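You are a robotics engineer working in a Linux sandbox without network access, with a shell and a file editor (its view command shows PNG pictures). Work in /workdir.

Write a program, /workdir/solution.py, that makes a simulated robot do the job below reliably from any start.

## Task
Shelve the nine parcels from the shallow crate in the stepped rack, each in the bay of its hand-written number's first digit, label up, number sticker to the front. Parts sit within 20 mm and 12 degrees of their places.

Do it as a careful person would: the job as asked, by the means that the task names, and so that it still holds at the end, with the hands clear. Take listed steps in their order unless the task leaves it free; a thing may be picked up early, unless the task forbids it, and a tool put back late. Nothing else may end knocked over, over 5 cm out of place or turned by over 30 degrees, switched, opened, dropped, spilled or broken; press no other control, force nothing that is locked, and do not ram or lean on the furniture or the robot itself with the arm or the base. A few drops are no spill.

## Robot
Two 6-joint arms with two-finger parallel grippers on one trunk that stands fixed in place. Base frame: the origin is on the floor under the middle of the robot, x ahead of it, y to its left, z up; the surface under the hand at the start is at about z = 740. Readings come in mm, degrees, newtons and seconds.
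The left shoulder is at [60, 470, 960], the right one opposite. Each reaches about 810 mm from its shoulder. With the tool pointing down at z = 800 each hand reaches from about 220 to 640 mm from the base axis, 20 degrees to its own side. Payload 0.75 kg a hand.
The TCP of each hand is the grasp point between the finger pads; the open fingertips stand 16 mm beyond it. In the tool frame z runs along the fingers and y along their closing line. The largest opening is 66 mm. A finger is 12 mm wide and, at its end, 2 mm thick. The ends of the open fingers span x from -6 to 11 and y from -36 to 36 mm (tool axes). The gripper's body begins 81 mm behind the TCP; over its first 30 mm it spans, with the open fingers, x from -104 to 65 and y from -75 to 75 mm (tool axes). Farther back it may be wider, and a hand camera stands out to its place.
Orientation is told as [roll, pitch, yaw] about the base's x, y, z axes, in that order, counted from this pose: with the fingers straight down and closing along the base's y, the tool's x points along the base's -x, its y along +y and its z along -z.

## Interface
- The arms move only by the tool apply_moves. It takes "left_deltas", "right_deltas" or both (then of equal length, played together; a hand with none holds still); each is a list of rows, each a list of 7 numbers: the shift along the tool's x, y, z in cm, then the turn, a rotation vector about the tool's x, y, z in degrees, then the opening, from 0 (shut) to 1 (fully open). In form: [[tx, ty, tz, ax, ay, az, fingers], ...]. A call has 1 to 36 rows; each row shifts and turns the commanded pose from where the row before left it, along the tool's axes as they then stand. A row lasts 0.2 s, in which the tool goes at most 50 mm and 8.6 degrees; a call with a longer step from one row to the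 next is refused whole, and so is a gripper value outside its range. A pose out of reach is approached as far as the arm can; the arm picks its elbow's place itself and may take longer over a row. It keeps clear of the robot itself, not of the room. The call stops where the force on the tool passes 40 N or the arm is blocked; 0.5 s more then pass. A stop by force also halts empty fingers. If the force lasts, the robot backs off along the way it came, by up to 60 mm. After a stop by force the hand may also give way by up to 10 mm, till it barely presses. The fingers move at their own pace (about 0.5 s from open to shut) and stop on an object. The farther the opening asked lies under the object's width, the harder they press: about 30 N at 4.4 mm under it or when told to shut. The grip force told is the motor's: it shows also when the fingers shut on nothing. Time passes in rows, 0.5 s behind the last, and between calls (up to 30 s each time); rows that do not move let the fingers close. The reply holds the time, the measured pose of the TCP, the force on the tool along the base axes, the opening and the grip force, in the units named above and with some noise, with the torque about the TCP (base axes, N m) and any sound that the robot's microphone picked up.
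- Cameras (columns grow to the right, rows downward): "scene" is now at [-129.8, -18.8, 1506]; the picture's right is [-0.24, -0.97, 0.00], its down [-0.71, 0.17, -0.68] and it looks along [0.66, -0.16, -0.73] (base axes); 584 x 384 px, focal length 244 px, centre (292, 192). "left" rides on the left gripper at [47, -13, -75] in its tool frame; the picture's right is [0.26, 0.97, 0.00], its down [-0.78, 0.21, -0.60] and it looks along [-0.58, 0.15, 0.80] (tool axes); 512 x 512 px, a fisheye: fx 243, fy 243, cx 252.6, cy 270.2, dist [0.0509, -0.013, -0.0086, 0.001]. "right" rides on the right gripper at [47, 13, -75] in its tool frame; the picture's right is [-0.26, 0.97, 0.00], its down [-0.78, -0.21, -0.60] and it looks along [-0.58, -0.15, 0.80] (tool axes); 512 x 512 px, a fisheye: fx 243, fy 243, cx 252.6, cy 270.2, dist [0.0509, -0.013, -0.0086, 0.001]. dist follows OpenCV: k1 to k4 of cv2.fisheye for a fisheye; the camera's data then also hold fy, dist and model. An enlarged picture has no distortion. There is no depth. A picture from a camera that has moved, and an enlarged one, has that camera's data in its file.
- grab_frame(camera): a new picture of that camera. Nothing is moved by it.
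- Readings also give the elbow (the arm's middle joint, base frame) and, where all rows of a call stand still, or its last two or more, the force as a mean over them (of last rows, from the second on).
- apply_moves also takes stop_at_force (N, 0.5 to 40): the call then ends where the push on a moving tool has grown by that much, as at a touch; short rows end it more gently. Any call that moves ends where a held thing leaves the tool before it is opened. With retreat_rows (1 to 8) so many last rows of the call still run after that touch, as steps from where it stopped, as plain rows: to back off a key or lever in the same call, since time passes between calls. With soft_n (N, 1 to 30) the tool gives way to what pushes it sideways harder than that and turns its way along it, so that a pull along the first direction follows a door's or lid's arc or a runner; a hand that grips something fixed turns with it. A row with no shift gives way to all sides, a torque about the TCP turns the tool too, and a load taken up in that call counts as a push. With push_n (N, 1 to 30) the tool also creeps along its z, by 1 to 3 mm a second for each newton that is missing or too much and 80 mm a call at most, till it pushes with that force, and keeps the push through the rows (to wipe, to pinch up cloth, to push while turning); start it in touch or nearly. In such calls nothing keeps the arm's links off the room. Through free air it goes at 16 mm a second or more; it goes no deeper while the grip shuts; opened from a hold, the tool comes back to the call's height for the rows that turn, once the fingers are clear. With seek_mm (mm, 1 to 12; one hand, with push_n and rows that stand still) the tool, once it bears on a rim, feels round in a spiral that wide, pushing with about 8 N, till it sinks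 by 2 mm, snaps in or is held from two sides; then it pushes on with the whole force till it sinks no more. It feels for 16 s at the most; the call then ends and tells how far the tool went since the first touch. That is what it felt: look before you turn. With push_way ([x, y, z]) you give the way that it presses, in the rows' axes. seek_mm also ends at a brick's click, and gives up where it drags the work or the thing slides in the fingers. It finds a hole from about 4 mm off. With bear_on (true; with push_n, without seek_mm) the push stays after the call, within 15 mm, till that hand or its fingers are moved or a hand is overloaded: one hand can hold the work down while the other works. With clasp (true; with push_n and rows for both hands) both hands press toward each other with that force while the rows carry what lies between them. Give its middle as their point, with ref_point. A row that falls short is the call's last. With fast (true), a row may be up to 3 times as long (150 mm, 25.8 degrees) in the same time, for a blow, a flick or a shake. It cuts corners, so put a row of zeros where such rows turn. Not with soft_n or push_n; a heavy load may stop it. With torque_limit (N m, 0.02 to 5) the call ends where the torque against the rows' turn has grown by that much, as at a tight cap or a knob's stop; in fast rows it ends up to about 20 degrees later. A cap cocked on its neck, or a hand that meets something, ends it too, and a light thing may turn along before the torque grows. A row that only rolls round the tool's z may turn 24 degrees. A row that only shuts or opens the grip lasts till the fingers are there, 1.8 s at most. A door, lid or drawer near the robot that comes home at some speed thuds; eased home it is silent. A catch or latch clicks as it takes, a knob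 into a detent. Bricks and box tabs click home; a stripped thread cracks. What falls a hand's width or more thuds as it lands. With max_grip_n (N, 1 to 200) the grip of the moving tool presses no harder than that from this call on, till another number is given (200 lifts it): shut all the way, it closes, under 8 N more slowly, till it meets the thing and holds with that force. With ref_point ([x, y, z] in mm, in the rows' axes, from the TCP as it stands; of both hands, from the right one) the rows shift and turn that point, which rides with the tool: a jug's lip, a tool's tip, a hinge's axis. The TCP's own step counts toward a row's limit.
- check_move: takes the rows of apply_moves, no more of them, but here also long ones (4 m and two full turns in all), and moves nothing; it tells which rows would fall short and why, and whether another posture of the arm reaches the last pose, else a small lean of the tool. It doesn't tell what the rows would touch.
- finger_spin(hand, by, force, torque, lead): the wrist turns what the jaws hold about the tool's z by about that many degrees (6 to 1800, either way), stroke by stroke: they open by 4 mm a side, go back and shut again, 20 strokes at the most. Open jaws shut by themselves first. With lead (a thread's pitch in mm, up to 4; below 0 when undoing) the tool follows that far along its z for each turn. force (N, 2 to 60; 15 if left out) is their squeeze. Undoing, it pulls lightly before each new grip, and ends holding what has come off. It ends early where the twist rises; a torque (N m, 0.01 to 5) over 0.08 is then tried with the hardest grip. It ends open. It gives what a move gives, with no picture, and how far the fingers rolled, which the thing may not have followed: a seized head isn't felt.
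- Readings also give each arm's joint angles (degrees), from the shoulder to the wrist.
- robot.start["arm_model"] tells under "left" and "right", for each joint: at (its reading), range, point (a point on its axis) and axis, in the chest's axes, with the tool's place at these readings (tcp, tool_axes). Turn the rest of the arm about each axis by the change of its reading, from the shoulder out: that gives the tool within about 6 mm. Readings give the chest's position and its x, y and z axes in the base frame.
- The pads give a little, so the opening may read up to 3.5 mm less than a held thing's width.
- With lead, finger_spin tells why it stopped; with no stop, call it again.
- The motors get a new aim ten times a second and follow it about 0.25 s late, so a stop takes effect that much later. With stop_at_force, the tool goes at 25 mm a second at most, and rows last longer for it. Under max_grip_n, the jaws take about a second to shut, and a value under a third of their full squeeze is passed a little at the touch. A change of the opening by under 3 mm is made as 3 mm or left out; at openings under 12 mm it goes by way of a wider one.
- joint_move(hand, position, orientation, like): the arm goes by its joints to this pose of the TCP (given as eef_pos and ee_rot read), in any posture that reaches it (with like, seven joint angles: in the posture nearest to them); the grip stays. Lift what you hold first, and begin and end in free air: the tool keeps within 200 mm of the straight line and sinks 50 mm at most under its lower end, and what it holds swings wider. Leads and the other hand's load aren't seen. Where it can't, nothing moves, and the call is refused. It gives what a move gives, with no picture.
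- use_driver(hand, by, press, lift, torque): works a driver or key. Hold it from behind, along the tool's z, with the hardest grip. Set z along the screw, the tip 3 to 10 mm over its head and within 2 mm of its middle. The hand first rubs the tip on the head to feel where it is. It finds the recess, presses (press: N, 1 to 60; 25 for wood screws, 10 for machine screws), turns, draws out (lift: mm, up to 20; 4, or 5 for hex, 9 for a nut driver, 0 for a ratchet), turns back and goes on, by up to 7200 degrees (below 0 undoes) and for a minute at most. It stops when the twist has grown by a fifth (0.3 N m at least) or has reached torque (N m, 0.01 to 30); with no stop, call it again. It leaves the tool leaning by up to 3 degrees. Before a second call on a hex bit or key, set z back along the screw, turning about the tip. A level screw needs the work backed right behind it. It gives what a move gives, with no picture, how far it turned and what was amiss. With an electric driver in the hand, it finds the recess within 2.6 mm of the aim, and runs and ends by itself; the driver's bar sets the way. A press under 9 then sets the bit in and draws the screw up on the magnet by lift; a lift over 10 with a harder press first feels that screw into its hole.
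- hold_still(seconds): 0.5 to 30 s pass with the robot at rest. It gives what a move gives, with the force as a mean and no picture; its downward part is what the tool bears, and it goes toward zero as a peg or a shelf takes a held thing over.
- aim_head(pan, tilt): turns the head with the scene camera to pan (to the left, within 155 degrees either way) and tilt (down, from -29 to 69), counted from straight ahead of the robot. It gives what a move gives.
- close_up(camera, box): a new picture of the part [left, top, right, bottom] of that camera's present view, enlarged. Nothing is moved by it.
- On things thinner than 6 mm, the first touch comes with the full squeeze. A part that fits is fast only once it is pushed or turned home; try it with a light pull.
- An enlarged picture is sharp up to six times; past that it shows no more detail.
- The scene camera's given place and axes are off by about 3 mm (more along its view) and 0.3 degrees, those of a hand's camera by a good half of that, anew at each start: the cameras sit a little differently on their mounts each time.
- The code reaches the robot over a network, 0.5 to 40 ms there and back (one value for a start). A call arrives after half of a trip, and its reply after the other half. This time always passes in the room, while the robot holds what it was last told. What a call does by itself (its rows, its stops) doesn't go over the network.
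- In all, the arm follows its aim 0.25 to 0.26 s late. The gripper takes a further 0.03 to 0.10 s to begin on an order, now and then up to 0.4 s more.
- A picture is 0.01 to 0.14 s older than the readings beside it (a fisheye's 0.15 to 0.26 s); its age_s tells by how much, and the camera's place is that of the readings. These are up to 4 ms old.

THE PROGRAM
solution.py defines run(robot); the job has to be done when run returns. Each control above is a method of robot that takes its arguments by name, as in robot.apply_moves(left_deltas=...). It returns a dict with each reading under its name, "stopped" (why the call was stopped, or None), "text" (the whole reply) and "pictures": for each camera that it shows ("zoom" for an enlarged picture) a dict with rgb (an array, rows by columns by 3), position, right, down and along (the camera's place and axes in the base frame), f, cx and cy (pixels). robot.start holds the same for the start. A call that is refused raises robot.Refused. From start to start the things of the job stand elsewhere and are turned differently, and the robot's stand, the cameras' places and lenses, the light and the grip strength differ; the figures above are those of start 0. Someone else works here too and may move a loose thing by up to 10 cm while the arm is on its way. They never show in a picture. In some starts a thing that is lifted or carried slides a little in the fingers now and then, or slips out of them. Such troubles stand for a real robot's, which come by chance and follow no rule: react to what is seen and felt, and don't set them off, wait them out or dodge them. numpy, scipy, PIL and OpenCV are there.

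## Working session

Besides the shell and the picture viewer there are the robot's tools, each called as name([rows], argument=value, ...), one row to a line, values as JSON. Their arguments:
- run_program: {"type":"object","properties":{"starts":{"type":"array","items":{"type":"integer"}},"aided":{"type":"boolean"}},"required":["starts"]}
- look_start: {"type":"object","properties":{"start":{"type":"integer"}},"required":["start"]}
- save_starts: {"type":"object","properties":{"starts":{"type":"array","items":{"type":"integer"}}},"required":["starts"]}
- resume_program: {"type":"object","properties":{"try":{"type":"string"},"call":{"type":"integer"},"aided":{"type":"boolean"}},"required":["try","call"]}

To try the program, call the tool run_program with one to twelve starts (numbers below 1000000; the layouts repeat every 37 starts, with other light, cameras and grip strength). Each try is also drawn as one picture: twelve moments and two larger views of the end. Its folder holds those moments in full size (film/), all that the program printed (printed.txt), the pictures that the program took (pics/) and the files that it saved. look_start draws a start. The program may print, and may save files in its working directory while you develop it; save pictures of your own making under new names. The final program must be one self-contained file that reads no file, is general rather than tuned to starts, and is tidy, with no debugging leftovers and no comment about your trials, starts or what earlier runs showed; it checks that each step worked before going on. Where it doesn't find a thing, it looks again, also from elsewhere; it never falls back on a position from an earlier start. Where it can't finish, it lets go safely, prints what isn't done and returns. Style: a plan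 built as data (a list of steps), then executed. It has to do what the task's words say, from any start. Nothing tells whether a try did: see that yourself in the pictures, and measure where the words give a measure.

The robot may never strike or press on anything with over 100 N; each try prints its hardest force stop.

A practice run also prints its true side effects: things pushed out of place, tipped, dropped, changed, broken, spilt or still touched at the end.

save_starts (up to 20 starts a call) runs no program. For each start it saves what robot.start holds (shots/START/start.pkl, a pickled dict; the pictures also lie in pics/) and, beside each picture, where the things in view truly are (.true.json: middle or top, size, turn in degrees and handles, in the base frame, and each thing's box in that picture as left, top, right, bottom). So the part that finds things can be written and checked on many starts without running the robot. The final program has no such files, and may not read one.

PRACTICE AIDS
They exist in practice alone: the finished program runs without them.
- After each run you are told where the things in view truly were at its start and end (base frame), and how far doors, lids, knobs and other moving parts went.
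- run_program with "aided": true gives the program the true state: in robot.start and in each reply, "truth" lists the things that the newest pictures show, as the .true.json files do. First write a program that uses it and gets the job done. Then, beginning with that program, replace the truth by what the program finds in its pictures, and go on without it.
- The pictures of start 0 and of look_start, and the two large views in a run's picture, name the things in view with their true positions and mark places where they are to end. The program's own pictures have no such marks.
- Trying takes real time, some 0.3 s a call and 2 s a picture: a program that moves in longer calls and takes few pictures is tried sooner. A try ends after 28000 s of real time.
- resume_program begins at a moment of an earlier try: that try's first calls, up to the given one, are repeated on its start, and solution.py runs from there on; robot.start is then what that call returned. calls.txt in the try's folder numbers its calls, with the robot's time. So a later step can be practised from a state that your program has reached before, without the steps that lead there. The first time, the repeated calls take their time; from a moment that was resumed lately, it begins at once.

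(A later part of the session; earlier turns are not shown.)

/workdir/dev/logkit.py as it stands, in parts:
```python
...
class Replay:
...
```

```bash
cd /workdir && cat src/d_rack.py src/e_parcels.py
```

```text
# ---------------------------------------------------------------- the rack

RACK_SIZE = np.array([271.0, 394.0, 205.0])
BAY_PITCH = 76.0
BAY_LENGTH = 128.0
DIVIDER_HEIGHT = 27.0
STEPS = ({"bays": (1, 2, 3, 4, 5), "front": -134.3, "floor": 40.5, "plate": 28.4},
         {"bays": (6, 7, 8, 9), "front": 3.5, "floor": 106.5, "plate": 93.3})


def step_of(bay):
    return STEPS[0] if bay in STEPS[0]["bays"] else STEPS[1]


def bay_middle(bay):
    """Middle of a bay's floor in the rack's axes (x from its front to its back)."""
    step = step_of(bay)
    return np.array([step["front"] + 2 + BAY_LENGTH / 2, (np.mean(step["bays"]) - bay) * BAY_PITCH, step["floor"]])


def plate_corners():
    """The yellow number plates, one on the floor and one on the front of each bay."""
    square = np.array([[-15, 25], [-15, -25], [15, -25], [15, 25]], float)
    plates = []
    for bay in range(1, 10):
        step, y = step_of(bay), bay_middle(bay)[1]
        plates.append([[step["front"] + 30.3 + a, y + b, step["floor"]] for a, b in square])
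        plates.append([[step["front"], y + b, step["plate"] + a] for a, b in square])
    return np.array(plates)


PLATES = plate_corners()


def rack_parts(rack):
    """The rack as solid boxes, for keeping clear of it."""
    width, back = (-RACK_SIZE[1] / 2, RACK_SIZE[1] / 2), RACK_SIZE[0] / 2
    parts = [rack.part((back - 3, back), width, (0, RACK_SIZE[2]))]
    for step in STEPS:
        parts.append(rack.part((step["front"], back), width, (0, step["floor"])))
        for k in range(len(step["bays"]) + 1):
            y = (k - len(step["bays"]) / 2) * BAY_PITCH
            parts.append(rack.part((step["front"], step["front"] + BAY_LENGTH + 4), (y - 5, y + 5),
                                   (step["floor"], step["floor"] + DIVIDER_HEIGHT)))
    return parts


def yellowness(rgb):
    c = rgb.astype(np.float32)
    red, green, blue = cv2.split(cv2.GaussianBlur(c, (0, 0), 0.8))
    return (np.minimum(red, green) - blue) / (np.maximum(red, green) + 8)


def plate_probes():
    """Points just inside and just outside the plates' rims."""
    middle = PLATES.mean(1, keepdims=True)
    sides = (PLATES + np.roll(PLATES, 1, axis=1)) / 2 - middle
    inside = np.concatenate([middle + (PLATES - middle) * 0.7, middle + sides * 0.75], axis=1)
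    return inside.reshape(-1, 3), (middle + sides * 1.3).reshape(-1, 3)


def plate_edges(view, yellow, rack, reach):
    """Pairs points on the plates' rims with the yellow edges within `reach` pixels of them."""
    plates = rack.world(PLATES)
    sides = (np.roll(plates, -1, axis=1) - plates)[:, :, None]
    points = plates[:, :, None] + sides * np.linspace(0.15, 0.85, 5)[:, None]
    pixels = view.project(points)
    along = unit(view.project(points + 0.01 * sides) - pixels)
    normals = np.stack([-along[..., 1], along[..., 0]], axis=-1)
    depth = ((pixels - view.project(plates.mean(1))[:, None, None]) * normals).sum(-1, keepdims=True)
    normals = normals * np.sign(depth)
    facing = np.cross(sides[:, 0, 0], sides[:, 1, 0])
    open_to_view = (unit(facing) * unit(view.position - plates.mean(1))).sum(-1) > 0.15
    offsets = np.arange(-reach - 2, reach + 2.1, 0.5)
    profile = view.sample(yellow, pixels[..., None, :] + normals[..., None, :] * offsets[:, None])
    drop = np.nan_to_num(profile[..., :-8] - profile[..., 8:]) * (profile[..., :-8] > 0.5)
    peak = drop.max(-1, keepdims=True)
    near = np.abs(np.arange(drop.shape[-1]) - drop.argmax(-1)[..., None]) < 7
    weight = np.maximum(drop - 0.6 * peak, 0) * near
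    shift = (weight * offsets[4:-4]).sum(-1) / (weight.sum(-1) + 1e-9)
    good = (peak[..., 0] > 0.33) & (np.abs(shift) < reach - 0.7) & (np.abs(depth[..., 0]) > 2.5)
    good &= open_to_view[:, None, None]
    return rack.local(points[good]), (pixels + normals * shift[..., None])[good], normals[good]


def fit_plates(yellow, setting, guess, prior, reaches):
    """Fit parameters so that the plates meet their edges; `setting` maps them to (view, rack).

    Returns the parameters, the information that the edges give on them, and the number of edges met.
    """
    whiten = np.linalg.cholesky(np.linalg.inv(prior)).T
    x = np.array(guess, float)
    for reach in reaches:
        view, rack = setting(x)
        points, pixels, normals = plate_edges(view, yellow, rack, reach)

        def misses(values):
            view, rack = setting(values)
            return ((view.project(rack.world(points)) - pixels) * normals).sum(-1)

        for _ in range(3):
            miss = misses(x)
            jacobian = np.array([misses(x + 0.01 * step) - miss for step in np.eye(len(x))]).T / 0.01
            weighted = jacobian.T / (1 + (miss / (reach / 4)) ** 2) / 4
            information = weighted @ jacobian
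            x = x - np.linalg.solve(information + whiten.T @ whiten, weighted @ miss + whiten.T @ whiten @ x)
    return x, information, int((np.abs(misses(x)) < 1.3).sum())


def plate_mask(yellow, blur):
    return cv2.GaussianBlur(np.clip((yellow - 0.35) / 0.25, 0, 1), (0, 0), blur)


def spot_rack(view):
    """Rough place of the rack anywhere on the table."""
    inside, outside = plate_probes()
    spots = lattice(np.arange(250, 660, 10), np.arange(-700, 700, 10), [TABLE_Z])
    return Box(*best_place(view, plate_mask(yellowness(view.rgb), 1.0), PLATES.mean(1), outside[::2], spots,
                           range(-24, 25, 6)), RACK_SIZE)


def fit_rack(view, rough):
    """Exact place of the rack in an enlarged picture, or None."""
    yellow = yellowness(view.rgb)
    inside, outside = plate_probes()
    spots = rough.foot + lattice(np.arange(-96, 97, 6), np.arange(-96, 97, 6), [0])
    foot, heading = best_place(view, plate_mask(yellow, 2.0), inside[::2], outside, spots,
                               rough.heading + np.arange(-12, 13, 2))

    def setting(x):
        return view, Box(foot + [x[0], x[1], 0], heading + x[2], RACK_SIZE)

    x, _, count = fit_plates(yellow, setting, np.zeros(3), np.diag([20.0, 20.0, 5.0]) ** 2, (7, 5, 3, 3))
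    return setting(x)[1] if count >= 40 else None


def sight_rack(arm, rack):
    """Correct the arm's error model from a picture of the plates; returns the number of edges met."""
    view, pivot, doubt = arm.look(), arm.pose()[0], arm.doubt()
    yellow = yellowness(view.rgb)

    def setting(x):
        return view.moved(pivot, x[:3], turn(x[3:])), rack

    guesses, reaches = [np.zeros(6)], (6, 4, 3)
    if np.trace(doubt[3:, 3:]) > 1.5 ** 2:
        turns = best_turns(view, pivot, plate_mask(yellow, 2.5), *(rack.world(points) for points in plate_probes()))
        guesses, reaches = [np.r_[0, 0, 0, spin] for spin in turns[:4]], (9, 7, 5, 3, 3)
    x, information, count = max((fit_plates(yellow, setting, guess, doubt, reaches) for guess in guesses),
                                key=lambda fit: fit[2])
    if count >= 30:
        arm.learn(x, information)
    return count


# ---------------------------------------------------------------- the crate and the parcels

CRATE_SIZE = np.array([308.0, 428.0, 58.0])
CRATE_FLOOR = TABLE_Z + 5
CRATE_WALL = 10.0
USUAL_PARCEL = np.array([108.0, 52.0, 68.0])
TOP_PATCH = np.array([160.0, 90.0])
TOP_STEP = 0.5
PRINT_PATCH = np.array([84.0, 44.0])


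@dataclass
class Parcel:
    """The box heads away from the number sticker; `tops` are pictures of it from above, in its own axes."""
    box: Box
    tops: list = field(default_factory=list)
    height_doubt: float = 15.0
    shelved: bool = False


def find_crate(view, labels):
    """The place round the labels at which the crate's dark rim stands out best from the table."""
    middle = [*np.mean([box.top for box in labels], axis=0)[:2], TABLE_Z]
    spots = middle + lattice(np.arange(-45, 46, 3), np.arange(-45, 46, 3), [0])
    headings = np.median([box.heading for box in labels]) + np.arange(-8, 9)
    grey = cv2.GaussianBlur(view.rgb.max(-1).astype(np.float32), (0, 0), 1.0)
    dark = -np.clip(grey / np.median(grey), 0.5, 0.95)
    half, height = CRATE_SIZE[:2] / 2, CRATE_SIZE[2]
    run = np.linspace(-0.9, 0.9, 7)
    sides = np.vstack([lattice([1], run), lattice(run, [-1, 1]), lattice([-1], run)])
    normals = np.where(np.abs(sides) == 1, sides, 0)
    rim = np.c_[sides * half - normals * 4, np.full(len(sides), height)]
    hidden_foot = (normals * (middle[:2] + sides * half - view.position[:2])).sum(1) > 0
    beyond = np.c_[sides * half + normals * 7, height * hidden_foot]
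    return Box(*best_place(view, dark, rim, beyond, spots, headings), CRATE_SIZE)


def whiteness(picture, radius):
    """Paper-white parts of a picture, 0 to 1, with the print on them filled in."""
    blue = cv2.GaussianBlur(picture.min(-1), (0, 0), 0.7)
    disc = cv2.getStructuringElement(cv2.MORPH_ELLIPSE, (2 * radius + 1,) * 2)
    filled = cv2.morphologyEx(blue, cv2.MORPH_CLOSE, disc)
    return filled.astype(np.float32), (filled - blue).astype(np.float32)


def find_labels(view, middle, length, width):
    """Boxes of the usual size under the printed labels that lie near a level patch."""
    flat = view.flatten(view.rgb, middle, 0, length, width, 1.0)
    white, ink = whiteness(flat, 3)
    level = np.percentile(white, 98)
    printed = cv2.dilate((ink > 0.17 * level).astype(np.uint8), np.ones((9, 9), np.uint8))
    mask = ((white > 0.62 * level) & (printed > 0)).astype(np.uint8)
    mask = cv2.morphologyEx(cv2.morphologyEx(mask, cv2.MORPH_CLOSE, np.ones((5, 5))), cv2.MORPH_OPEN, np.ones((9, 9)))
    boxes = []
    for outline in cv2.findContours(mask, cv2.RETR_EXTERNAL, cv2.CHAIN_APPROX_NONE)[0]:
        (column, row), (across, along), angle = cv2.minAreaRect(outline)
        if across > along:
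            across, along, angle = along, across, angle + 90
        if 24 < across < 56 and 48 < along < 105 and cv2.contourArea(outline) > 0.55 * across * along:
            top = middle + [length / 2 - row - 0.5, width / 2 - column - 0.5, 0]
            boxes.append(Box(top - UP * USUAL_PARCEL[2], wrap(-angle, 180), USUAL_PARCEL.copy()))
    return boxes


def top_picture(view, box, step=TOP_STEP):
    return view.flatten(view.rgb, box.top, box.heading, *TOP_PATCH, step)


def print_pattern(picture, step):
    """The print in a picture, without the light and shade across it."""
    grey = picture.astype(np.float32).mean(-1)
    return cv2.GaussianBlur(grey, (0, 0), 0.9 / step) - cv2.GaussianBlur(grey, (0, 0), 7 / step)


def peak_of(scores):
    """Row and column of the highest score, to a fraction of a pixel."""
    place = np.array(np.unravel_index(scores.argmax(), scores.shape))
    padded, fine = np.pad(scores, 1, mode="edge"), []
    for axis in np.eye(2, dtype=int):
        before, here, after = (padded[tuple(place + 1 + k * axis)] for k in (-1, 0, 1))
        fine.append((before - after) / min(2 * (before + after - 2 * here), -1e-9))
    return place + fine


def match_top(view, top, box, reach, swings=(0,)):
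    """Where near a box a picture of a parcel's top fits best: (likeness, box)."""
    margin = ((TOP_PATCH - PRINT_PATCH) / 2).astype(int)
    small = cv2.resize(top, tuple(TOP_PATCH[::-1].astype(int)), interpolation=cv2.INTER_AREA)
    pattern = print_pattern(small, 1.0)[margin[0]:-margin[0], margin[1]:-margin[1]]
    found = []
    for swing in swings:
        flat = view.flatten(view.rgb, box.top, box.heading + swing, *(PRINT_PATCH + 2 * reach + 24), 1.0)
        scores = cv2.matchTemplate(print_pattern(flat, 1.0)[12:-12, 12:-12], pattern, cv2.TM_CCOEFF_NORMED)
        shift = about_z(box.heading + swing) @ [*(reach - peak_of(scores)), 0]
        found.append((float(scores.max()), Box(box.foot + shift, box.heading + swing, box.size)))
    return max(found, key=lambda match: match[0])


def raised(box, eye, rise):
    """A box made taller, its top kept on the line of sight from an eye."""
    shift = (box.top - eye) * rise / (box.top - eye)[2]
    return Box(box.foot + shift * [1, 1, 0], box.heading, box.size + UP * rise)


def sight_labels(arm, parcels, head):
    """From a hand's picture of labels seen in the head's view, learn the arm's errors and the parcels' heights."""
    view, pivot, doubt = arm.look(), arm.pose()[0], arm.doubt()
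    x = np.zeros(6 + len(parcels))
    whiten = np.linalg.cholesky(np.linalg.inv(block_diag(doubt, *[p.height_doubt ** 2 for p in parcels]))).T
    if np.trace(doubt[3:, 3:]) > 1.5 ** 2:
        white = cv2.GaussianBlur(whiteness(view.rgb, 2)[0], (0, 0), 2.5)
        probes = lattice((-22, 0, 22), (-10, 10), [0]), lattice((-30, 0, 30), (-38, 38), [0])
        x[3:6] = best_turns(view, pivot, white, *(np.vstack([p.box.world(points + UP * p.box.size[2]) for p in parcels])
                                                  for points in probes))[0]

    def setting(x):
        return view.moved(pivot, x[:3], turn(x[3:6])), [raised(p.box, head.position, rise) for p, rise in zip(parcels, x[6:])]

    def misses(x):
        moved, boxes = setting(x)
        return ((moved.project([box.top for box in boxes]) - pixels) * trust[:, None]).ravel()

    for reach in (32, 14, 8):
        moved, boxes = setting(x)
        matches = [match_top(moved, top_picture(head, box), box, reach) for box in boxes]
        pixels = moved.project([box.top for _, box in matches])
        trust = np.array([0.8 * (likeness > 0.5) for likeness, _ in matches])
        fit = least_squares(lambda x: np.r_[misses(x), whiten @ x], x, loss="soft_l1", x_scale="jac")
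        x = fit.x
    agreeing = (np.abs(misses(x)).reshape(-1, 2).max(1) < 2.5) & (trust > 0)
    if agreeing.sum() >= 4:
        spread = np.linalg.inv(fit.jac.T @ fit.jac)
        arm.learn(x[:6], np.linalg.inv(spread[:6, :6]) - np.linalg.inv(doubt))
        for parcel, box, variance in zip(parcels, setting(x)[1], np.diag(spread)[6:]):
            parcel.box, parcel.height_doubt = box, max(np.sqrt(variance), 1.5)
    return int(agreeing.sum())
```

```bash
cd /workdir && cat src/f_scene.py src/g_plan.py
```

```text
# ---------------------------------------------------------------- what is known of the room

@dataclass
class Scene:
    rack: Box = None
    crate: Box = None
    parcels: dict = field(default_factory=dict)

    def loose(self):
        return [number for number, parcel in self.parcels.items() if not parcel.shelved]

    def crate_top(self):
        return TABLE_Z + CRATE_SIZE[2]

    def deck_taken(self):
        return any(parcel.box.foot[2] == DECK_Z for parcel in self.parcels.values())

    def obstacles(self, without=()):
        boxes = [DECK, *rack_parts(self.rack)]
        (x, y), height = CRATE_SIZE[:2] / 2, (0, CRATE_SIZE[2])
        for sign in (-1, 1):
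            boxes.append(self.crate.part((sign * x, sign * (x - CRATE_WALL)), (-y, y), height))
            boxes.append(self.crate.part((-x, x), (sign * y, sign * (y - CRATE_WALL)), height))
        return boxes + [parcel.box for number, parcel in self.parcels.items() if number not in without]


# ---------------------------------------------------------------- planning

GRIP_DEPTH = 15.0
FINGER_ROOM = 6.0
WIDEST_GAP = 66.0
DECK = Box(np.array([DECK_EDGE - 250, 0, DECK_Z - 20]), 0.0, np.array([500.0, 1200.0, 20.0]))
RELAY_SPOT = np.array([DECK_EDGE - 95, 0.0, DECK_Z])
PITCHES = (0, 10, 18, 26, 34, 42, 48)
CAMERA_SEAT = (47.0, -75.0)
RELAY_COST = 3.0
UNFIT = 100.0


@dataclass
class Step:
    """One entry of the plan: `action` names the method of Job that carries it out."""
    action: str
    side: str = None
    number: int = None
    backwards: bool = False
    pitch: float = 0.0
    heading: float = 0.0
    distance: float = 0.0


def hand_points(arm, gap):
    """Points on the outside of a hand, in the tool's axes."""
    fingers = [(x * (8 + 0.2 * k) + 2, y * (gap / 2 + 2 + 0.37 * k), 16 - k)
               for k, x, y in product(range(0, 71, 7), (-1, 1), (-1, 1))]
    rail = lattice((-33, 33), np.linspace(-75, 75, 7), (-81, -111))
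    mount = lattice((-104, -65), (-22, 0, 22), (-81, -135))
    camera = lattice((42, 54, 65), np.array([-13, 0, 13]) - 13 * arm.sign, (-70, -95))
    wrist = lattice((-40, 40), (-40, 40), (-160, -220))
    return np.vstack([fingers, rail, mount, camera, wrist])


def grip_on(box, backwards, pitch):
    return Pose(box.top - UP * GRIP_DEPTH, box.heading + 180 * backwards, pitch)


def in_bay(rack, number, box):
    return Box(rack.world(bay_middle(number)), rack.heading, box.size)


def on_deck(heading, box):
    return Box(RELAY_SPOT, heading, box.size)


def clearances(points, poses, obstacles):
    """Least distance of points that ride with the tool from each obstacle."""
    cloud = np.vstack([points @ pose.axes.T + pose.position for pose in poses])
    return np.array([obstacle.distance(cloud).min() for obstacle in obstacles])


def strain(arm, grip, rise):
    """Cost of the arm's posture at a grip and at `rise` above it."""
    ease = min(arm.ease(pose.position, pose.axes) for pose in (grip, grip.shifted(up=rise)))
    return UNFIT if ease < 0 else 4 * (1 - ease) ** 2 + grip.pitch / 60


def crowding(arm, grip, gap, obstacles):
    """Cost of each obstacle's nearness to a hand at a grip."""
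    room = clearances(hand_points(arm, gap), [grip], obstacles)
    return np.minimum((np.maximum(6 - room, 0) / 4) ** 2, UNFIT)


def open_gap(box):
    return min(box.size[1] + 2 * FINGER_ROOM + 1, WIDEST_GAP)


def ways_to_shelve(arms, scene, number):
    """All ways of taking one parcel to its bay.

    Each is (steps, own cost, cost of each other parcel where it lies, cost of each other parcel in its bay).
    """
    right, box = arms["right"], scene.parcels[number].box
    others = [n for n in scene.loose() if n != number]
    lying = [scene.parcels[n].box for n in others]
    shelved = [in_bay(scene.rack, n, scene.parcels[n].box) for n in others]
    fixed = scene.obstacles(without=scene.loose())
    rise = max(box.size[2] * 0.5, scene.crate_top() - box.foot[2]) + 10

    def cost_at(arm, place, backwards, pitch, gap, height):
        grip = grip_on(place, backwards, pitch)
        return strain(arm, grip, height) + crowding(arm, grip, gap, fixed).sum()

    def by_number(costs):
        return dict(zip(others, costs))

    picks = {}
    for side, backwards, pitch in product(arms, (False, True), PITCHES):
        cost = cost_at(arms[side], box, backwards, pitch, open_gap(box), rise)
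        if cost < UNFIT:
            picks[side, backwards, pitch] = cost, by_number(
                crowding(arms[side], grip_on(box, backwards, pitch), open_gap(box), lying))
    ways = []
    for pitch in PITCHES[:-1]:
        goal = in_bay(scene.rack, number, box)
        placing = cost_at(right, goal, False, pitch, box.size[1] + 4, DIVIDER_HEIGHT + 15)
        if placing >= UNFIT:
            continue
        beside = by_number(crowding(right, grip_on(goal, False, pitch), box.size[1] + 4, shelved))
        last = [Step("pick", "right", number, False, pitch), Step("shelve", "right", number)]
        if ("right", False, pitch) in picks:
            cost, among = picks["right", False, pitch]
            ways.append((last, cost + placing, among, beside))
        if scene.deck_taken():
            continue
        again = {backwards: cost_at(right, on_deck(180.0 * backwards, box), False, pitch, WIDEST_GAP, 50)
                 for backwards in (False, True)}
        for (side, backwards, first_pitch), (cost, among) in picks.items():
            first = [Step("pick", side, number, backwards, first_pitch),
                     Step("relay", side, number, heading=180.0 * backwards)]
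            ways.append((first + last, cost + RELAY_COST + again[backwards] + placing, among, beside))
    return ways


def make_plan(arms, scene):
    """The list of steps that shelves the loose parcels in the order that leaves the hands most room."""
    ways = {number: ways_to_shelve(arms, scene, number) for number in scene.loose()}
    tables = {number: (np.array([way[1] for way in options]),
                       *({other: np.array([way[k][other] for way in options]) for other in options[0][k]}
                         for k in (2, 3)))
              for number, options in ways.items() if options}
    on_the_deck = [number for number in tables if scene.parcels[number].box.foot[2] == DECK_Z]
    best = {frozenset(): (0.0, [])}
    for _ in tables:
        longer = {}
        for done, (cost, steps) in best.items():
            for number in set(on_the_deck) - done or set(tables) - done:
                own, among, beside = tables[number]
                costs = own + sum(beside[other] if other in done else among[other] for other in among)
                key, total = done | {number}, cost + costs.min()
                if key not in longer or total < longer[key][0]:
                    longer[key] = total, steps + ways[number][costs.argmin()][0]
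        best = longer
    return next(iter(best.values()))[1]


def outlook(arm, point, distance, heading):
    """A pose from which the hand camera sees a point clear of the fingers, as nearly from above as can be."""
    choices = lattice(range(0, 61, 5), range(-60, 61, 15), (0, 50, 100, 200))
    for pitch, swing, farther in sorted(choices, key=lambda choice: np.abs(choice) @ [1, 0.3, 0.15]):
        axes = tool_axes(heading + swing, pitch)
        pose = Pose(point - axes @ [CAMERA_SEAT[0], 0, CAMERA_SEAT[1] + distance + farther], heading + swing, pitch)
        if pose.position[2] > point[2] + 90 and arm.ease(pose.position, pose.axes) > 0.4:
            return pose
    raise Trouble(f"the {arm.side} hand has no view of {point.round()}")


def route(arm, goal, points, obstacles, pace=35.0):
    """Poses that take the hand to a goal, swinging round the shoulder and over what is in the way."""
    def polar(pose):
        x, y, _ = pose.position - arm.hand * pose.axes[:, 2] - arm.shoulder
        azimuth = np.degrees(np.arctan2(y, x))
        return np.array([np.hypot(x, y), azimuth, pose.position[2], wrap(pose.heading - azimuth), pose.pitch])

    def pose_of(radius, azimuth, height, swing, pitch):
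        level = arm.shoulder + about_z(azimuth)[:, 0] * radius + arm.hand * tool_axes(azimuth + swing, pitch)[:, 2]
        return Pose(np.array([*level[:2], height]), azimuth + swing, pitch)

    here = arm.as_pose()
    start, end = polar(here), polar(goal)
    wanted = min(18.0, clearances(points, [here, goal], obstacles).min())
    candidates = []
    for higher, inward in sorted(product((0, 25, 50, 90, 130), (0, 40, 90)), key=sum):
        knots = np.array([start + (end - start) * t + [-inward * bulge, 0, higher * bulge, 0, 0]
                          for t, bulge in ((0, 0), (0.05, 0.6), (0.25, 1), (0.75, 1), (0.95, 0.6), (1, 0))])
        poses = []
        for a, b in zip(knots, knots[1:]):
            count = int(max(np.linalg.norm(pose_of(*b).position - pose_of(*a).position) / pace,
                            abs((b - a)[[1, 3]].sum()) / 7, abs(b - a)[4] / 6)) + 1
            poses += [pose_of(*(a + (b - a) * k / count)) for k in range(1, count + 1)]
        room = clearances(points, poses, obstacles).min() - wanted
        ease = min(arm.ease(pose.position, pose.axes) for pose in poses[::2])
        candidates.append((min(room, 0) + 60 * min(ease, 0), poses))
        if candidates[-1][0] > -1:
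            break
    score, poses = max(candidates, key=lambda candidate: candidate[0])
    if score < -max(wanted, 6):
        raise Trouble(f"no clear way for the {arm.side} hand")
    return [(pose.position, pose.axes) for pose in poses]
```

```bash
cd /workdir && cat src/h_job.py; cat dev/hook.py dev/collect.py dev/logkit.py dev/kit.py dev/t4.py
```

```text
# ---------------------------------------------------------------- doing the job

PARKING = {"left": Pose(np.array([280.0, 600.0, 1100.0]), 0, 0), "right": Pose(np.array([280.0, -700.0, 1100.0]), 0, 0)}
WAITING = {"left": Pose(np.array([330.0, 470.0, 1040.0]), 0, 0), "right": Pose(np.array([330.0, -470.0, 1040.0]), 0, 0)}
TABLE_SPOTS = ((470, 130), (470, 400), (470, -140), (300, 130))
BAYS = 9
GRIP_FORCE = 14.0
PARCEL_WEIGHT = 1.6
HOVER = 60.0


@dataclass
class Hold:
    """How a parcel sits in a hand: the TCP's place over the middle of its foot, and the fingers' lean."""
    side: str
    number: int
    backwards: bool
    ahead: float
    up: float
    pitch: float

    def pose_for(self, box):
        """The hand's pose that puts the held parcel where this box is."""
        return Pose(box.foot, box.heading + 180 * self.backwards, self.pitch).shifted(self.ahead, self.up)

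    def in_tool(self, points):
        """From the parcel's axes to the tool's."""
        pose = self.pose_for(Box(np.zeros(3), 0.0, None))
        return (points - pose.position) @ pose.axes


class Job:
    def __init__(self, robot):
        self.link = Link(robot)
        self.arms = {side: Arm(self.link, side) for side in ("left", "right")}
        self.scene = Scene()
        self.hold = None
        self.head = None
        self.crate_view = None
        self.close_views = []

    def execute(self, steps):
        for step in steps:
            getattr(self, step.action)(step)

    # moves

    def outline(self, arm):
        """Points on a hand and on what it holds."""
        points = hand_points(arm, arm.reading("finger_gap"))
        if self.hold and self.hold.side == arm.side:
            size = self.scene.parcels[self.hold.number].box.size
            points = np.vstack([points, self.hold.in_tool(Box(np.zeros(3), 0.0, size).skin())])
        return points

    def obstacles(self):
        return self.scene.obstacles(without=[self.hold.number] if self.hold else [])

    def travel(self, arm, goal):
        stopped = arm.follow(route(arm, goal, self.outline(arm), self.obstacles()))
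        if stopped or np.linalg.norm(arm.pose()[0] - goal.position) > 25:
            raise Trouble(f"the {arm.side} hand did not get through: {stopped}")

    def take_turn(self, side):
        """Send the other hand out of the way and return this one."""
        for other in self.arms.values():
            if other.side != side and other.sign * other.pose()[0][1] < 450:
                self.travel(other, WAITING[other.side])
        return self.arms[side]

    def rise(self, arm, height):
        """Straight up by `height`, or as far as the arm reaches."""
        here = arm.as_pose()
        while height > 15 and arm.ease(here.position + UP * height, here.axes) < 0:
            height -= 5
        arm.slide(here.shifted(up=height), pace=10.0)

    def highest_near(self, box, number):
        """Top of the highest thing around a box, leaving out one parcel."""
        return max([other.top[2] for other in self.scene.obstacles(without=[number])
                    if other.distance(box.skin()).min() < 70], default=box.foot[2])

    # steps

    def park(self, step):
        arm, goal = self.arms[step.side], PARKING[step.side]
        if self.scene.rack is None:
            arm.slide(goal, pace=35.0)
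        else:
            self.travel(arm, goal)

    def enlarge(self, box):
        return self.link.enlarge("scene", self.head, box.skin())

    def find_rack(self, step):
        self.link.call("aim_head", pan=0, tilt=54)
        self.head = self.link.grab("scene")
        rough = spot_rack(self.head)
        self.scene.rack = fit_rack(self.enlarge(replace(rough, size=RACK_SIZE + [60, 60, -80])), rough)
        if self.scene.rack is None:
            raise Trouble("the rack is not to be seen")

    def find_parcels(self, step):
        patch = np.array([380.0, 500.0, USUAL_PARCEL[2] + 5])
        for spot in TABLE_SPOTS:
            for _ in range(3):
                area = Box(np.array([*spot, TABLE_Z]), 0.0, patch)
                view = self.enlarge(area)
                labels = find_labels(view, area.top, *patch[:2] + 60)
                if len(labels) < 2:
                    break
                middle = np.mean([box.top[:2] for box in labels], axis=0)
                if len(labels) == BAYS and np.abs(middle - spot).max() < 40:
                    self.crate_view, self.scene.crate = view, find_crate(view, labels)
                    self.scene.parcels = {-k: Parcel(box) for k, box in enumerate(labels)}
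                    return
                spot = middle
        raise Trouble("the nine parcels are not to be seen")

    def sight_parcels(self, step):
        arm, crate = self.take_turn(step.side), self.scene.crate
        self.travel(arm, outlook(arm, crate.top + UP * 15, step.distance, step.heading))
        print("labels", sight_labels(arm, list(self.scene.parcels.values()), self.crate_view))

    def photograph(self, step):
        arm = self.arms[step.side]
        view = arm.look()
        for parcel in self.scene.parcels.values():
            corners = parcel.box.part((-70, 70), (-42, 42), (parcel.box.size[2],) * 2).skin()
            self.close_views.append((parcel, arm.placed(self.link.enlarge(arm.side, view, corners))))

    def sight_plates(self, step):
        arm, rack = self.arms["right"], self.scene.rack
        for x, y, z, heading, pitch in ((-110, 0, 260, 0, 12), (-100, -110, 220, 20, 20),
                                        (-40, 120, 250, -20, 5), (-90, 150, 210, 10, 25)):
            pose = Pose(rack.world([x, y, z]), rack.heading + heading, pitch)
            while arm.ease(pose.position, pose.axes) < 0.3:
                pose = replace(pose, position=pose.position + (WAITING["right"].position - pose.position) * 0.1)
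            self.travel(arm, pose)
            print("plates", sight_rack(arm, rack))

    def pick(self, step):
        arm, parcel = self.take_turn(step.side), self.scene.parcels[step.number]
        arm.opening = open_gap(parcel.box) / WIDEST_GAP
        grip = grip_on(parcel.box, step.backwards, step.pitch)
        clear = max(self.highest_near(parcel.box, step.number), parcel.box.top[2])
        self.travel(arm, grip.shifted(up=max(clear + 32 - grip.position[2], HOVER)))
        self.measure(arm, step.number)
        grip = grip_on(parcel.box, step.backwards, step.pitch)
        if arm.descend(grip, GRIP_DEPTH + 22) > 7:
            self.rise(arm, HOVER)
            raise Trouble(f"the fingers met something beside parcel {step.number}")
        arm.set_opening(0, rest=6, max_grip_n=GRIP_FORCE)
        here = arm.as_pose()
        ahead, _, up = (here.position - parcel.box.foot) @ about_z(here.heading)
        self.hold = Hold(step.side, step.number, step.backwards, ahead, up, here.pitch)
        arm.load = PARCEL_WEIGHT
        self.gripped(arm)
        self.rise(arm, max(self.highest_near(parcel.box, step.number) - parcel.box.foot[2], 10) + 20)
        self.check_hold(arm)

    def set_down(self, arm, place, guarded):
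        parcel = self.scene.parcels[self.hold.number]
        pose = self.hold.pose_for(place).shifted(up=-1.5)
        short = arm.descend(pose, guarded)
        print("short", round(short, 1))
        if short > 8:
            raise Trouble(f"parcel {self.hold.number} met something on the way down")
        arm.set_opening((arm.reading("finger_gap") + 8) / WIDEST_GAP)
        parcel.box, self.hold, arm.load = place, None, 0.0
        self.rise(arm, HOVER + 10)

    def relay(self, step):
        arm = self.take_turn(step.side)
        place = on_deck(step.heading, self.scene.parcels[step.number].box)
        self.travel(arm, self.hold.pose_for(place).shifted(up=30))
        self.check_hold(arm)
        self.set_down(arm, place, 8)

    def shelve(self, step):
        arm, parcel = self.take_turn(step.side), self.scene.parcels[step.number]
        place = in_bay(self.scene.rack, step.number, parcel.box)
        clear = DIVIDER_HEIGHT + 28
        self.travel(arm, self.hold.pose_for(place).shifted(up=clear))
        self.check_hold(arm)
        self.set_down(arm, place, DIVIDER_HEIGHT + 5)
        parcel.shelved = True


import pickle
np.set_printoptions(suppress=True,linewidth=200,precision=1)
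NUM={61:1,77:2,57:3,69:4,65:5,81:6,73:7,59:8,55:9}
def tbox(t): return Box(np.array([*t['centre'][:2],t['centre'][2]-t['size'][2]/2],float),t['yaw']+90,np.array(t['size'],float)[[1,0,2]])
LOG=[]; TRACE=open('trace.txt','w'); JOB=None
_call=Link.call; _init=Job.__init__; _execute=Job.execute; _follow=Arm.follow
def init(self,robot):
    global JOB
    _init(self,robot); JOB=self; LOG.append(('start',{},dict(robot.start),None))
def traced(self,control,**k):
    import copy
    r=_call(self,control,**k)
    extra=None
    if r.get('pictures'):
        extra=copy.deepcopy(dict(errors={s:(a.errors,a.covariance) for s,a in JOB.arms.items()},hold=JOB.hold and vars(JOB.hold),boxes={n:vars(p.box) for n,p in JOB.scene.parcels.items()},step=getattr(JOB,'now',None) and vars(JOB.now)))
    LOG.append((control,k,dict(r),extra)); n=len(LOG)-1
    if control=='apply_moves':
        side='left' if 'left_deltas' in k else 'right'; rows=k[side+'_deltas']; a=JOB.arms[side]; P=a.as_pose()
        print(n,r['clock'],side,len(rows),{x:y for x,y in k.items() if 'deltas' not in x} or '',P.position,round(P.heading,1),round(P.pitch,1),'F',r[side+'_force'],'gap',r[side+'_finger_gap'],r[side+'_grip_force'],r['stopped'] or '',file=TRACE)
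        extra=[l for l in r['text'].split('\n') if not any(l.startswith(x) for x in('clock','left_','right_','chest','head','stopped in')) and 'allow a turn' not in l]
        if extra: print('   TEXT',extra,file=TRACE)
    else: print(n,control,k,file=TRACE)
    TRACE.flush(); return r
def execute(self,steps):
    for s in steps: print('--',s,file=TRACE); self.now=s; _execute(self,[s])
def follow(self,poses,**k):
    r=_follow(self,poses,**k)
    if poses:
        p,a=self.pose(); print('        miss',((p-poses[-1][0])@about_z(self.as_pose().heading)),turn_of(a@poses[-1][1].T),(self.lag()/(self.slack(p,a)+1e-9)),file=TRACE)
    return r
Link.call=traced; Job.__init__=init; Job.execute=execute; Arm.follow=follow
def dump(): pickle.dump(LOG,open('log.pkl','wb'))
SURVEY=[Step('park','left'),Step('park','right'),Step('find_rack'),Step('find_parcels'),Step('sight_plates'),
        Step('sight_parcels','right',heading=10,distance=280),Step('sight_parcels','right',heading=35,distance=340),Step('photograph','right'),
        Step('sight_parcels','left',heading=-30,distance=380),Step('sight_parcels','left',heading=10,distance=250),Step('sight_parcels','left',heading=-15,distance=330),Step('photograph','left')]
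def run(robot):
    job=Job(robot)
    try: job.execute(SURVEY)
    finally: dump()
import sys,pickle,time,glob; sys.path.insert(0,'/workdir/dev')
from kit import save,grid,plot,truth
exec(''.join(open(f).read() for f in sorted(glob.glob('/workdir/src/[a-y]_*.py'))))
np.set_printoptions(suppress=True,linewidth=200,precision=2)
NUM={61:1,77:2,57:3,69:4,65:5,81:6,73:7,59:8,55:9}
def tbox(t): return Box(np.array([*t['centre'][:2],t['centre'][2]-t['size'][2]/2],float),t['yaw']+90,np.array(t['size'],float)[[1,0,2]])
def tscene(T):
    sc=Scene()
    for t in T:
        if 'rack' in t['name']: sc.rack=tbox(t); sc.rack.foot[2]=740
        if 'crate' in t['name']: sc.crate=tbox(t)
        if t['name']=='small parcel':
            b=tbox(t); b.foot[2]=t['foot_top_z'][0]; sc.parcels[NUM[int(t['size'][2])]]=Parcel(b)
    return sc
class L: pass
def load(run):
    LOG,model=pickle.load(open(glob.glob(f'/workdir/runs/{run}*/log.pkl')[0],'rb'))
    for e in LOG:
        link=L(); link.state=dict(e['state'],arm_model=model); e['arms']={s:Arm(link,s) for s in('left','right')}
        for s,a in e['arms'].items(): a.errors,a.covariance=e['errors'][s]
        e['view']=View(e['pic'])
        if 'side' in e: e['arm']=e['arms'][e['side']]; e['view']=e['arm'].placed(e['view'])
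    return LOG
def draw(img,view,box,col=(0,255,0),top_only=False):
    C=box.world(lattice((-.5,.5),(-.5,.5),(0,1))*box.size)
    for i in range(8):
        for b in (1,2,4):
            if i&b==0 and (not top_only or (i&1 and b!=1)):
                P=view.project(np.linspace(C[i],C[i|b],10)); cv2.polylines(img,[np.round((P-.5)*16).astype(np.int32)],False,col,1,cv2.LINE_AA,4)
    return img
class Replay:
    class Refused(Exception): pass
    def __init__(self,run):
        self.dir=sorted(glob.glob(f'/workdir/runs/{run}'))[0]; self.log=pickle.load(open(self.dir+'/log.pkl','rb')); self.start=self.log[0][2]; self.k=0
        self.seed=int(self.dir.split('start')[-1]); self.truth=tscene(truth(self.seed))
    def __getattr__(self,name):
        def f(**k):
            self.k+=1; c,_,r,_=self.log[self.k]; assert c==name,(c,name,self.k); return r
        return f
def replay(run,steps):
    R=Replay(run); job=Job(R)
    def travel(arm,goal):
        while R.log[R.k+1][0]=='apply_moves': job.link.call('apply_moves')
    job.travel=travel; Arm.slide=lambda s,*a,**k: travel(s,None)
    job.execute(steps); return R,job
def nearest(R,box): return min(R.truth.parcels.items(),key=lambda p:np.linalg.norm((p[1].box.top-box.top)[:2]))
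exec(open('/workdir/dev/collect.py').read().split('def run')[0])
import numpy as np, cv2, json, pickle, glob, os
from PIL import Image
from scipy.spatial.transform import Rotation as Rot
def loadpic(path):
    path=path.replace('.png','').replace('.json','')
    d=json.load(open(path+'.json'))
    for k in ('position','right','down','along','dist'):
        if k in d: d[k]=np.array(d[k],float)
    d['rgb']=np.array(Image.open(path+'.png').convert('RGB'))
    return d
def camR(p): return np.stack([p['right'],p['down'],p['along']],1)
def proj(p,X):
    X=np.asarray(X,float); c=(X-p['position'])@camR(p)
    if p.get('model')=='fisheye':
        r=np.hypot(c[...,0],c[...,1]); th=np.arctan2(r,c[...,2]); k=p['dist']
        td=th*(1+k[0]*th**2+k[1]*th**4+k[2]*th**6+k[3]*th**8)
        s=td/np.maximum(r,1e-9)
        return np.stack([p['f']*c[...,0]*s+p['cx'],p['fy']*c[...,1]*s+p['cy']],-1)
    return np.stack([p['f']*c[...,0]/c[...,2]+p['cx'],p['f']*c[...,1]/c[...,2]+p['cy']],-1)
def ray(p,uv):
    uv=np.asarray(uv,float); x=(uv[...,0]-p['cx'])/p['f']; y=(uv[...,1]-p['cy'])/p.get('fy',p['f'])
    if p.get('model')=='fisheye':
        td=np.hypot(x,y); th=td.copy(); k=p['dist']
        for _ in range(12): th=td/(1+k[0]*th**2+k[1]*th**4+k[2]*th**6+k[3]*th**8)
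        s=np.sin(th)/np.maximum(td,1e-9); c=np.stack([x*s,y*s,np.cos(th)],-1)
    else:
        c=np.stack([x,y,np.ones_like(x)],-1); c/=np.linalg.norm(c,axis=-1,keepdims=True)
    return c@camR(p).T
def onz(p,uv,z):
    d=ray(p,uv); t=(z-p['position'][2])/d[...,2]; return p['position']+d*t[...,None]
def corners(t):
    a=np.radians(t['yaw']); R=np.array([[np.cos(a),-np.sin(a),0],[np.sin(a),np.cos(a),0],[0,0,1]])
    s=np.array(t['size'])/2
    return np.array([[i,j,k] for k in (-1,1) for i,j in ((-1,-1),(1,-1),(1,1),(-1,1))])*s@R.T+t['centre']
E=[(0,1),(1,2),(2,3),(3,0),(4,5),(5,6),(6,7),(7,4),(0,4),(1,5),(2,6),(3,7)]
def line(img,p,a,b,col,sc=1):
    P=proj(p,np.linspace(a,b,12))*sc
    cv2.polylines(img,[np.round((P-.5)*16).astype(np.int32)],False,col,1,cv2.LINE_AA,4)
def overlay(p,things,sc=1,edges=E):
    img=cv2.resize(p['rgb'],None,fx=sc,fy=sc,interpolation=cv2.INTER_CUBIC)
    for t in things:
        C=corners(t)
        for i,j in edges: line(img,p,C[i],C[j],(0,255,0),sc)
    return img
def truth(s):
    T={}
    for cam in ['scene','left','right']:
        for x in json.load(open(f'/workdir/shots/{s%37}/pics/000_{cam}.true.json'))['things']:
            T[(x['name'],tuple(x['centre']))]=x
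    return list(T.values())
def save(img,name): Image.fromarray(np.ascontiguousarray(img)).save('/workdir/pics/'+name)
def grid(ims,n):
    h=max(i.shape[0] for i in ims); w=max(i.shape[1] for i in ims)
    G=np.zeros((h*((len(ims)+n-1)//n),w*n,3),np.uint8)
    for k,i in enumerate(ims):
        if i.ndim==2: i=np.dstack([i]*3)
        G[k//n*h:k//n*h+i.shape[0],k%n*w:k%n*w+i.shape[1]]=i
    return G
def plot(series,title='',size=(260,220)):
    w,h=size; img=np.full((h,w,3),255,np.uint8); X=np.concatenate([s[0] for s in series]); Y=np.concatenate([s[1] for s in series])
    x0,x1,y0,y1=X.min(),X.max()+1e-9,Y.min(),Y.max()+1e-9
    f=lambda x,y:(int(8+(x-x0)/(x1-x0)*(w-16)),int(h-16-(y-y0)/(y1-y0)*(h-34)))
    cv2.line(img,f(0,y0),f(0,y1),(200,200,200)); cv2.line(img,f(x0,0),f(x1,0),(200,200,200))
    for (xs,ys),c in zip(series,[(0,0,255),(255,0,0),(0,160,0),(200,120,0),(0,0,0)]*4):
        for x,y in zip(xs,ys): cv2.circle(img,f(x,y),2,c,-1)
    cv2.putText(img,f'{title} y {y0:.2f}..{y1:.2f}',(4,12),0,.42,(0,0,0)); cv2.putText(img,f'x {x0:.2f}..{x1:.2f}',(4,h-3),0,.42,(0,0,0)); cv2.rectangle(img,(0,0),(w-1,h-1),(0,0,0))
    return img
from logkit import *
ims=[]
for run in ('016_start3','016_start29'):
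    R,job=replay(run,SURVEY); P=list(job.scene.parcels.values())
    print('rack',job.scene.rack.foot-R.truth.rack.foot,'crate',job.scene.crate.foot-R.truth.crate.foot,job.scene.crate.heading-R.truth.crate.heading,job.crate_view.focal)
    print(np.array([p.box.top[2]-nearest(R,p.box)[1].box.top[2] for p in P]),[round(v.focal[0]) for _,v in job.close_views],job.close_views[0][1].rgb.shape)
    if run.endswith('3'):
      for p,v in job.close_views: ims.append(top_picture(v,p.box))
      ims+=[top_picture(job.crate_view,p.box) for p in P]
save(grid(ims,9),'a.png')
```

```bash
cd /workdir && cat dev/aid1.py; cat > dev/t5.py <<'E'
from logkit import *
R=Replay('016_start3')
for i,(c,k,r,x) in enumerate(R.log):
    if c=='close_up':
        p=r['pictures']['zoom']; print(i,k,p['rgb'].shape,round(p['f']),p['cx'],p['cy'],np.round(p['along'],2))
        last=r
print(last['text'])
E
python dev/t5.py; python dev/t4.py
```

```text
import pickle
NUM={61:1,77:2,57:3,69:4,65:5,81:6,73:7,59:8,55:9}
def tbox(t): return Box(np.array([*t['centre'][:2],t['foot_top_z'][0]],float),t['yaw']+90,np.array(t['size'],float)[[1,0,2]])
LOG=[]
TRACE=open('trace.txt','w')
_call=Link.call
def traced(self,control,**k):
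    r=_call(self,control,**k); self.n=getattr(self,'n',0)+1
    if control=='apply_moves':
        side='left' if 'left_deltas' in k else 'right'; rows=k[side+'_deltas']; a=JOB.arms[side]; P=a.as_pose()
        print(self.n,r['clock'],side,len(rows),{x:y for x,y in k.items() if 'deltas' not in x},P.position.round(1),round(P.heading,1),round(P.pitch,1),'F',r[side+'_force'],'gap',r[side+'_finger_gap'],r[side+'_grip_force'],r['stopped'],file=TRACE)
        extra=[l for l in r['text'].split('\n') if not any(l.startswith(x) for x in('clock','left_','right_','chest','head','stopped in')) and 'allow a turn' not in l]
        if extra: print('     ',extra,file=TRACE)
    else: print(self.n,control,k,file=TRACE)
    TRACE.flush(); return r
Link.call=traced
np.set_printoptions(suppress=True,linewidth=200)
_follow=Arm.follow
def follow(self,poses,**k):
    r=_follow(self,poses,**k)
    if poses:
        p,a=self.pose(); print('        miss',((p-poses[-1][0])@about_z(self.as_pose().heading)).round(1),turn_of(a@poses[-1][1].T).round(1),(self.lag()/(self.slack(p,a)+1e-9)).round(1),file=TRACE)
    return r
Arm.follow=follow
class Dev(Job):
    def execute(self,steps):
        for s in steps: print('--',s,file=TRACE); Job.execute(self,[s])
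    def note(self,tag,reply,**k):
        st={a:b for a,b in self.link.state.items() if a not in('pictures','text','arm_model')}
        LOG.append(dict(tag=tag,pic=list(reply['pictures'].values())[0],state=st,errors={s:(a.errors.copy(),a.covariance.copy()) for s,a in self.arms.items()},**k))
    def snap(self,arm,tag,**k):
        self.note(tag,self.link.call('grab_frame',camera=arm.side),side=arm.side,**k)
    def tp(self,n):
        return [t for t in self.link.state['truth'] if t['name']=='small parcel' and NUM.get(int(t['size'][2]))==n]
    def zoom(self,pt,half,tag):
        v=View(self.head); c=v.project(pt); r=half/np.linalg.norm(pt-v.position)*v.focal[0]
        self.note(tag,self.link.call('close_up',camera='scene',box=[int(c[0]-r),int(c[1]-r*.7),int(c[0]+r),int(c[1]+r*.7)]))
    def survey(self,step):
        self.link.call('aim_head',pan=0,tilt=54)
        r=self.link.call('grab_frame',camera='scene'); self.note('scene',r); self.head=r['pictures']['scene']
        for t in self.link.robot.start['truth']+self.link.state['truth']:
            if 'rack' in t['name']: self.scene.rack=tbox(t)
            if 'crate' in t['name']: self.scene.crate=tbox(t)
            if t['name']=='small parcel': self.scene.parcels[NUM[int(t['size'][2])]]=Parcel(tbox(t))
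        c=self.scene.crate
        self.zoom(self.scene.rack.foot+UP*90,290,'zrack')
        for y in(-100,100): self.zoom(c.world([0,y,60]),190,'zcrate')
    def overview(self,step):
        arm=self.take_turn(step.side); c=self.scene.crate
        for x,y,z,h,p in ((-130,-40,330,0,0),(-120,100,230,-15,10),(-60,20,200,15,20)):
            pose=Pose(c.world([x,y*arm.sign,z]),c.heading+h*arm.sign,p)
            while arm.ease(pose.position, pose.axes) < 0.3:
                pose = replace(pose, position=pose.position + (WAITING[arm.side].position - pose.position) * [.1,.1,0])
            self.travel(arm,pose); self.snap(arm,'over')
    def measure(self,arm,n):
        self.snap(arm,'hover',n=n); t=self.tp(n)
        if t:
            print('measure',n,t[0]['centre'],t[0]['yaw'],t[0]['foot_top_z'],'was',self.scene.parcels[n].box.foot.round(1),round(self.scene.parcels[n].box.heading,1))
            self.scene.parcels[n].box=tbox(t[0])
            if abs(self.scene.parcels[n].box.foot[2]-DECK_Z)<6: self.scene.parcels[n].box.foot[2]=DECK_Z
    def gripped(self,arm):
        self.snap(arm,'gripped',n=self.hold.number,hold=vars(self.hold).copy()); print(' gripped',arm.reading('finger_gap'),arm.reading('grip_force'),{k:round(float(v),1) for k,v in vars(self.hold).items() if k in('ahead','up','pitch')})
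    def check_hold(self,arm):
        self.snap(arm,'held',n=self.hold.number,hold=vars(self.hold).copy()); t=self.tp(self.hold.number); p,a=arm.pose()
        size=self.scene.parcels[self.hold.number].box.size
        print(' held',arm.reading('finger_gap'),arm.reading('grip_force'),'think',(p+a@self.hold.in_tool(UP*size[2]/2)).round(1),t and (t[0]['centre'],t[0]['yaw'],t[0]['tilt']))
    def set_down(self,arm,place,g):
        n=self.hold.number
        Job.set_down(self,arm,place,g); self.snap(arm,'after',n=n); t=self.tp(n)
        print(' put',place.foot.round(1),place.heading,t and (t[0]['centre'],t[0]['yaw'],t[0]['tilt'],t[0]['foot_top_z']),self.link.state['clock'])
def run(robot):
    global JOB
    JOB=job=Dev(robot)
    try:
        job.execute([Step('park','left'),Step('park','right'),Step('survey'),Step('sight_plates'),Step('overview','right'),Step('overview','left')])
        plan=make_plan({'right':job.arms['right']},job.scene)
        print([(s.action,s.number,s.backwards,s.pitch) for s in plan])
        job.execute(plan)
        job.execute([Step('park','right')])
        job.zoom(job.scene.rack.foot+UP*90,290,'zrack')
    finally:
        pickle.dump((LOG,robot.start['arm_model']),open('log.pkl','wb'))
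5 {'camera': 'scene', 'box': [289, 127, 440, 221]} (384, 584, 3) 977 11.6 261.6 [ 0.59 -0.   -0.81]
6 {'camera': 'scene', 'box': [171, 132, 330, 225]} (384, 584, 3) 928 444.4 241.6 [ 0.59 -0.   -0.81]
7 {'camera': 'scene', 'box': [133, 136, 296, 231]} (384, 584, 3) 905 569.7 222.5 [ 0.59 -0.   -0.81]
21 {'camera': 'right', 'box': [79, 0, 241, 83]} (512, 512, 3) 245 526.1 526.1 [ 0.75  0.64 -0.14]
22 {'camera': 'right', 'box': [214, 24, 340, 126]} (512, 512, 3) 536 165.8 867.7 [ 0.75  0.64 -0.14]
23 {'camera': 'right', 'box': [300, 99, 393, 161]} (512, 512, 3) 903 -189.6 901.8 [ 0.75  0.64 -0.14]
24 {'camera': 'right', 'box': [154, 0, 305, 117]} (512, 512, 3) 203 435.8 435.8 [ 0.75  0.64 -0.14]
25 {'camera': 'right', 'box': [266, 73, 379, 152]} (512, 512, 3) 760 -45.2 888.8 [ 0.75  0.64 -0.14]
26 {'camera': 'right', 'box': [140, 88, 241, 167]} (512, 512, 3) 918 558.2 913.6 [ 0.75  0.64 -0.14]
27 {'camera': 'right', 'box': [80, 74, 172, 162]} (512, 512, 3) 640 735.2 824.7 [ 0.75  0.64 -0.14]
28 {'camera': 'right', 'box': [234, 137, 316, 187]} (512, 512, 3) 1360 113.8 915.1 [ 0.75  0.64 -0.14]
29 {'camera': 'right', 'box': [191, 123, 287, 185]} (512, 512, 3) 1137 330.1 857.2 [ 0.75  0.64 -0.14]
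38 {'camera': 'left', 'box': [117, 23, 184, 124]} (512, 512, 3) 281 603.0 603.0 [ 0.61  0.   -0.79]
39 {'camera': 'left', 'box': [237, 20, 307, 124]} (512, 512, 3) 553 186.7 884.0 [ 0.61  0.   -0.79]
40 {'camera': 'left', 'box': [359, 28, 425, 139]} (512, 512, 3) 313 -160.2 671.8 [ 0.61  0.   -0.79]
41 {'camera': 'left', 'box': [171, 14, 243, 124]} (512, 512, 3) 472 398.3 829.2 [ 0.61  0.   -0.79]
42 {'camera': 'left', 'box': [300, 11, 378, 128]} (512, 512, 3) 266 -58.6 570.2 [ 0.61  0.   -0.79]
43 {'camera': 'left', 'box': [199, 113, 266, 213]} (512, 512, 3) 1002 352.6 751.7 [ 0.61  0.   -0.79]
44 {'camera': 'left', 'box': [131, 119, 199, 219]} (512, 512, 3) 925 647.1 712.2 [ 0.61  0.   -0.79]
45 {'camera': 'left', 'box': [327, 128, 394, 224]} (512, 512, 3) 949 -242.6 699.0 [ 0.61  0.   -0.79]
46 {'camera': 'left', 'box': [265, 118, 341, 224]} (512, 512, 3) 931 31.3 690.6 [ 0.61  0.   -0.79]
3.83 times; it has an f, cx and cy of its own
plates 173
plates 150
plates 129
plates 185
labels 8
labels 9
labels 9
labels 8
labels 9
rack [-5.15  0.19  0.  ] crate [-8.58 -7.33  0.  ] -0.20259809494018555 [904.8 904.8]
[1.33 3.49 2.72 2.55 2.87 3.31 3.85 3.26 3.18] [245, 536, 903, 203, 760, 918, 640, 1360, 1137, 281, 553, 313, 472, 266, 1002, 925, 949, 931] (512, 512, 3)
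plates 170
plates 146
plates 120
plates 179
labels 8
labels 8
labels 9
labels 8
labels 9
rack [-4.2  -1.82  0.  ] crate [-9.2  -9.12  0.  ] -0.094757080078125 [871.6 871.6]
[2.02 3.59 4.46 3.88 3.48 5.24 4.37 2.9  3.87] [196, 193, 735, 1007, 1274, 273, 660, 1329, 1012, 270, 232, 485, 263, 304, 808, 871, 975, 888] (512, 512, 3)
```

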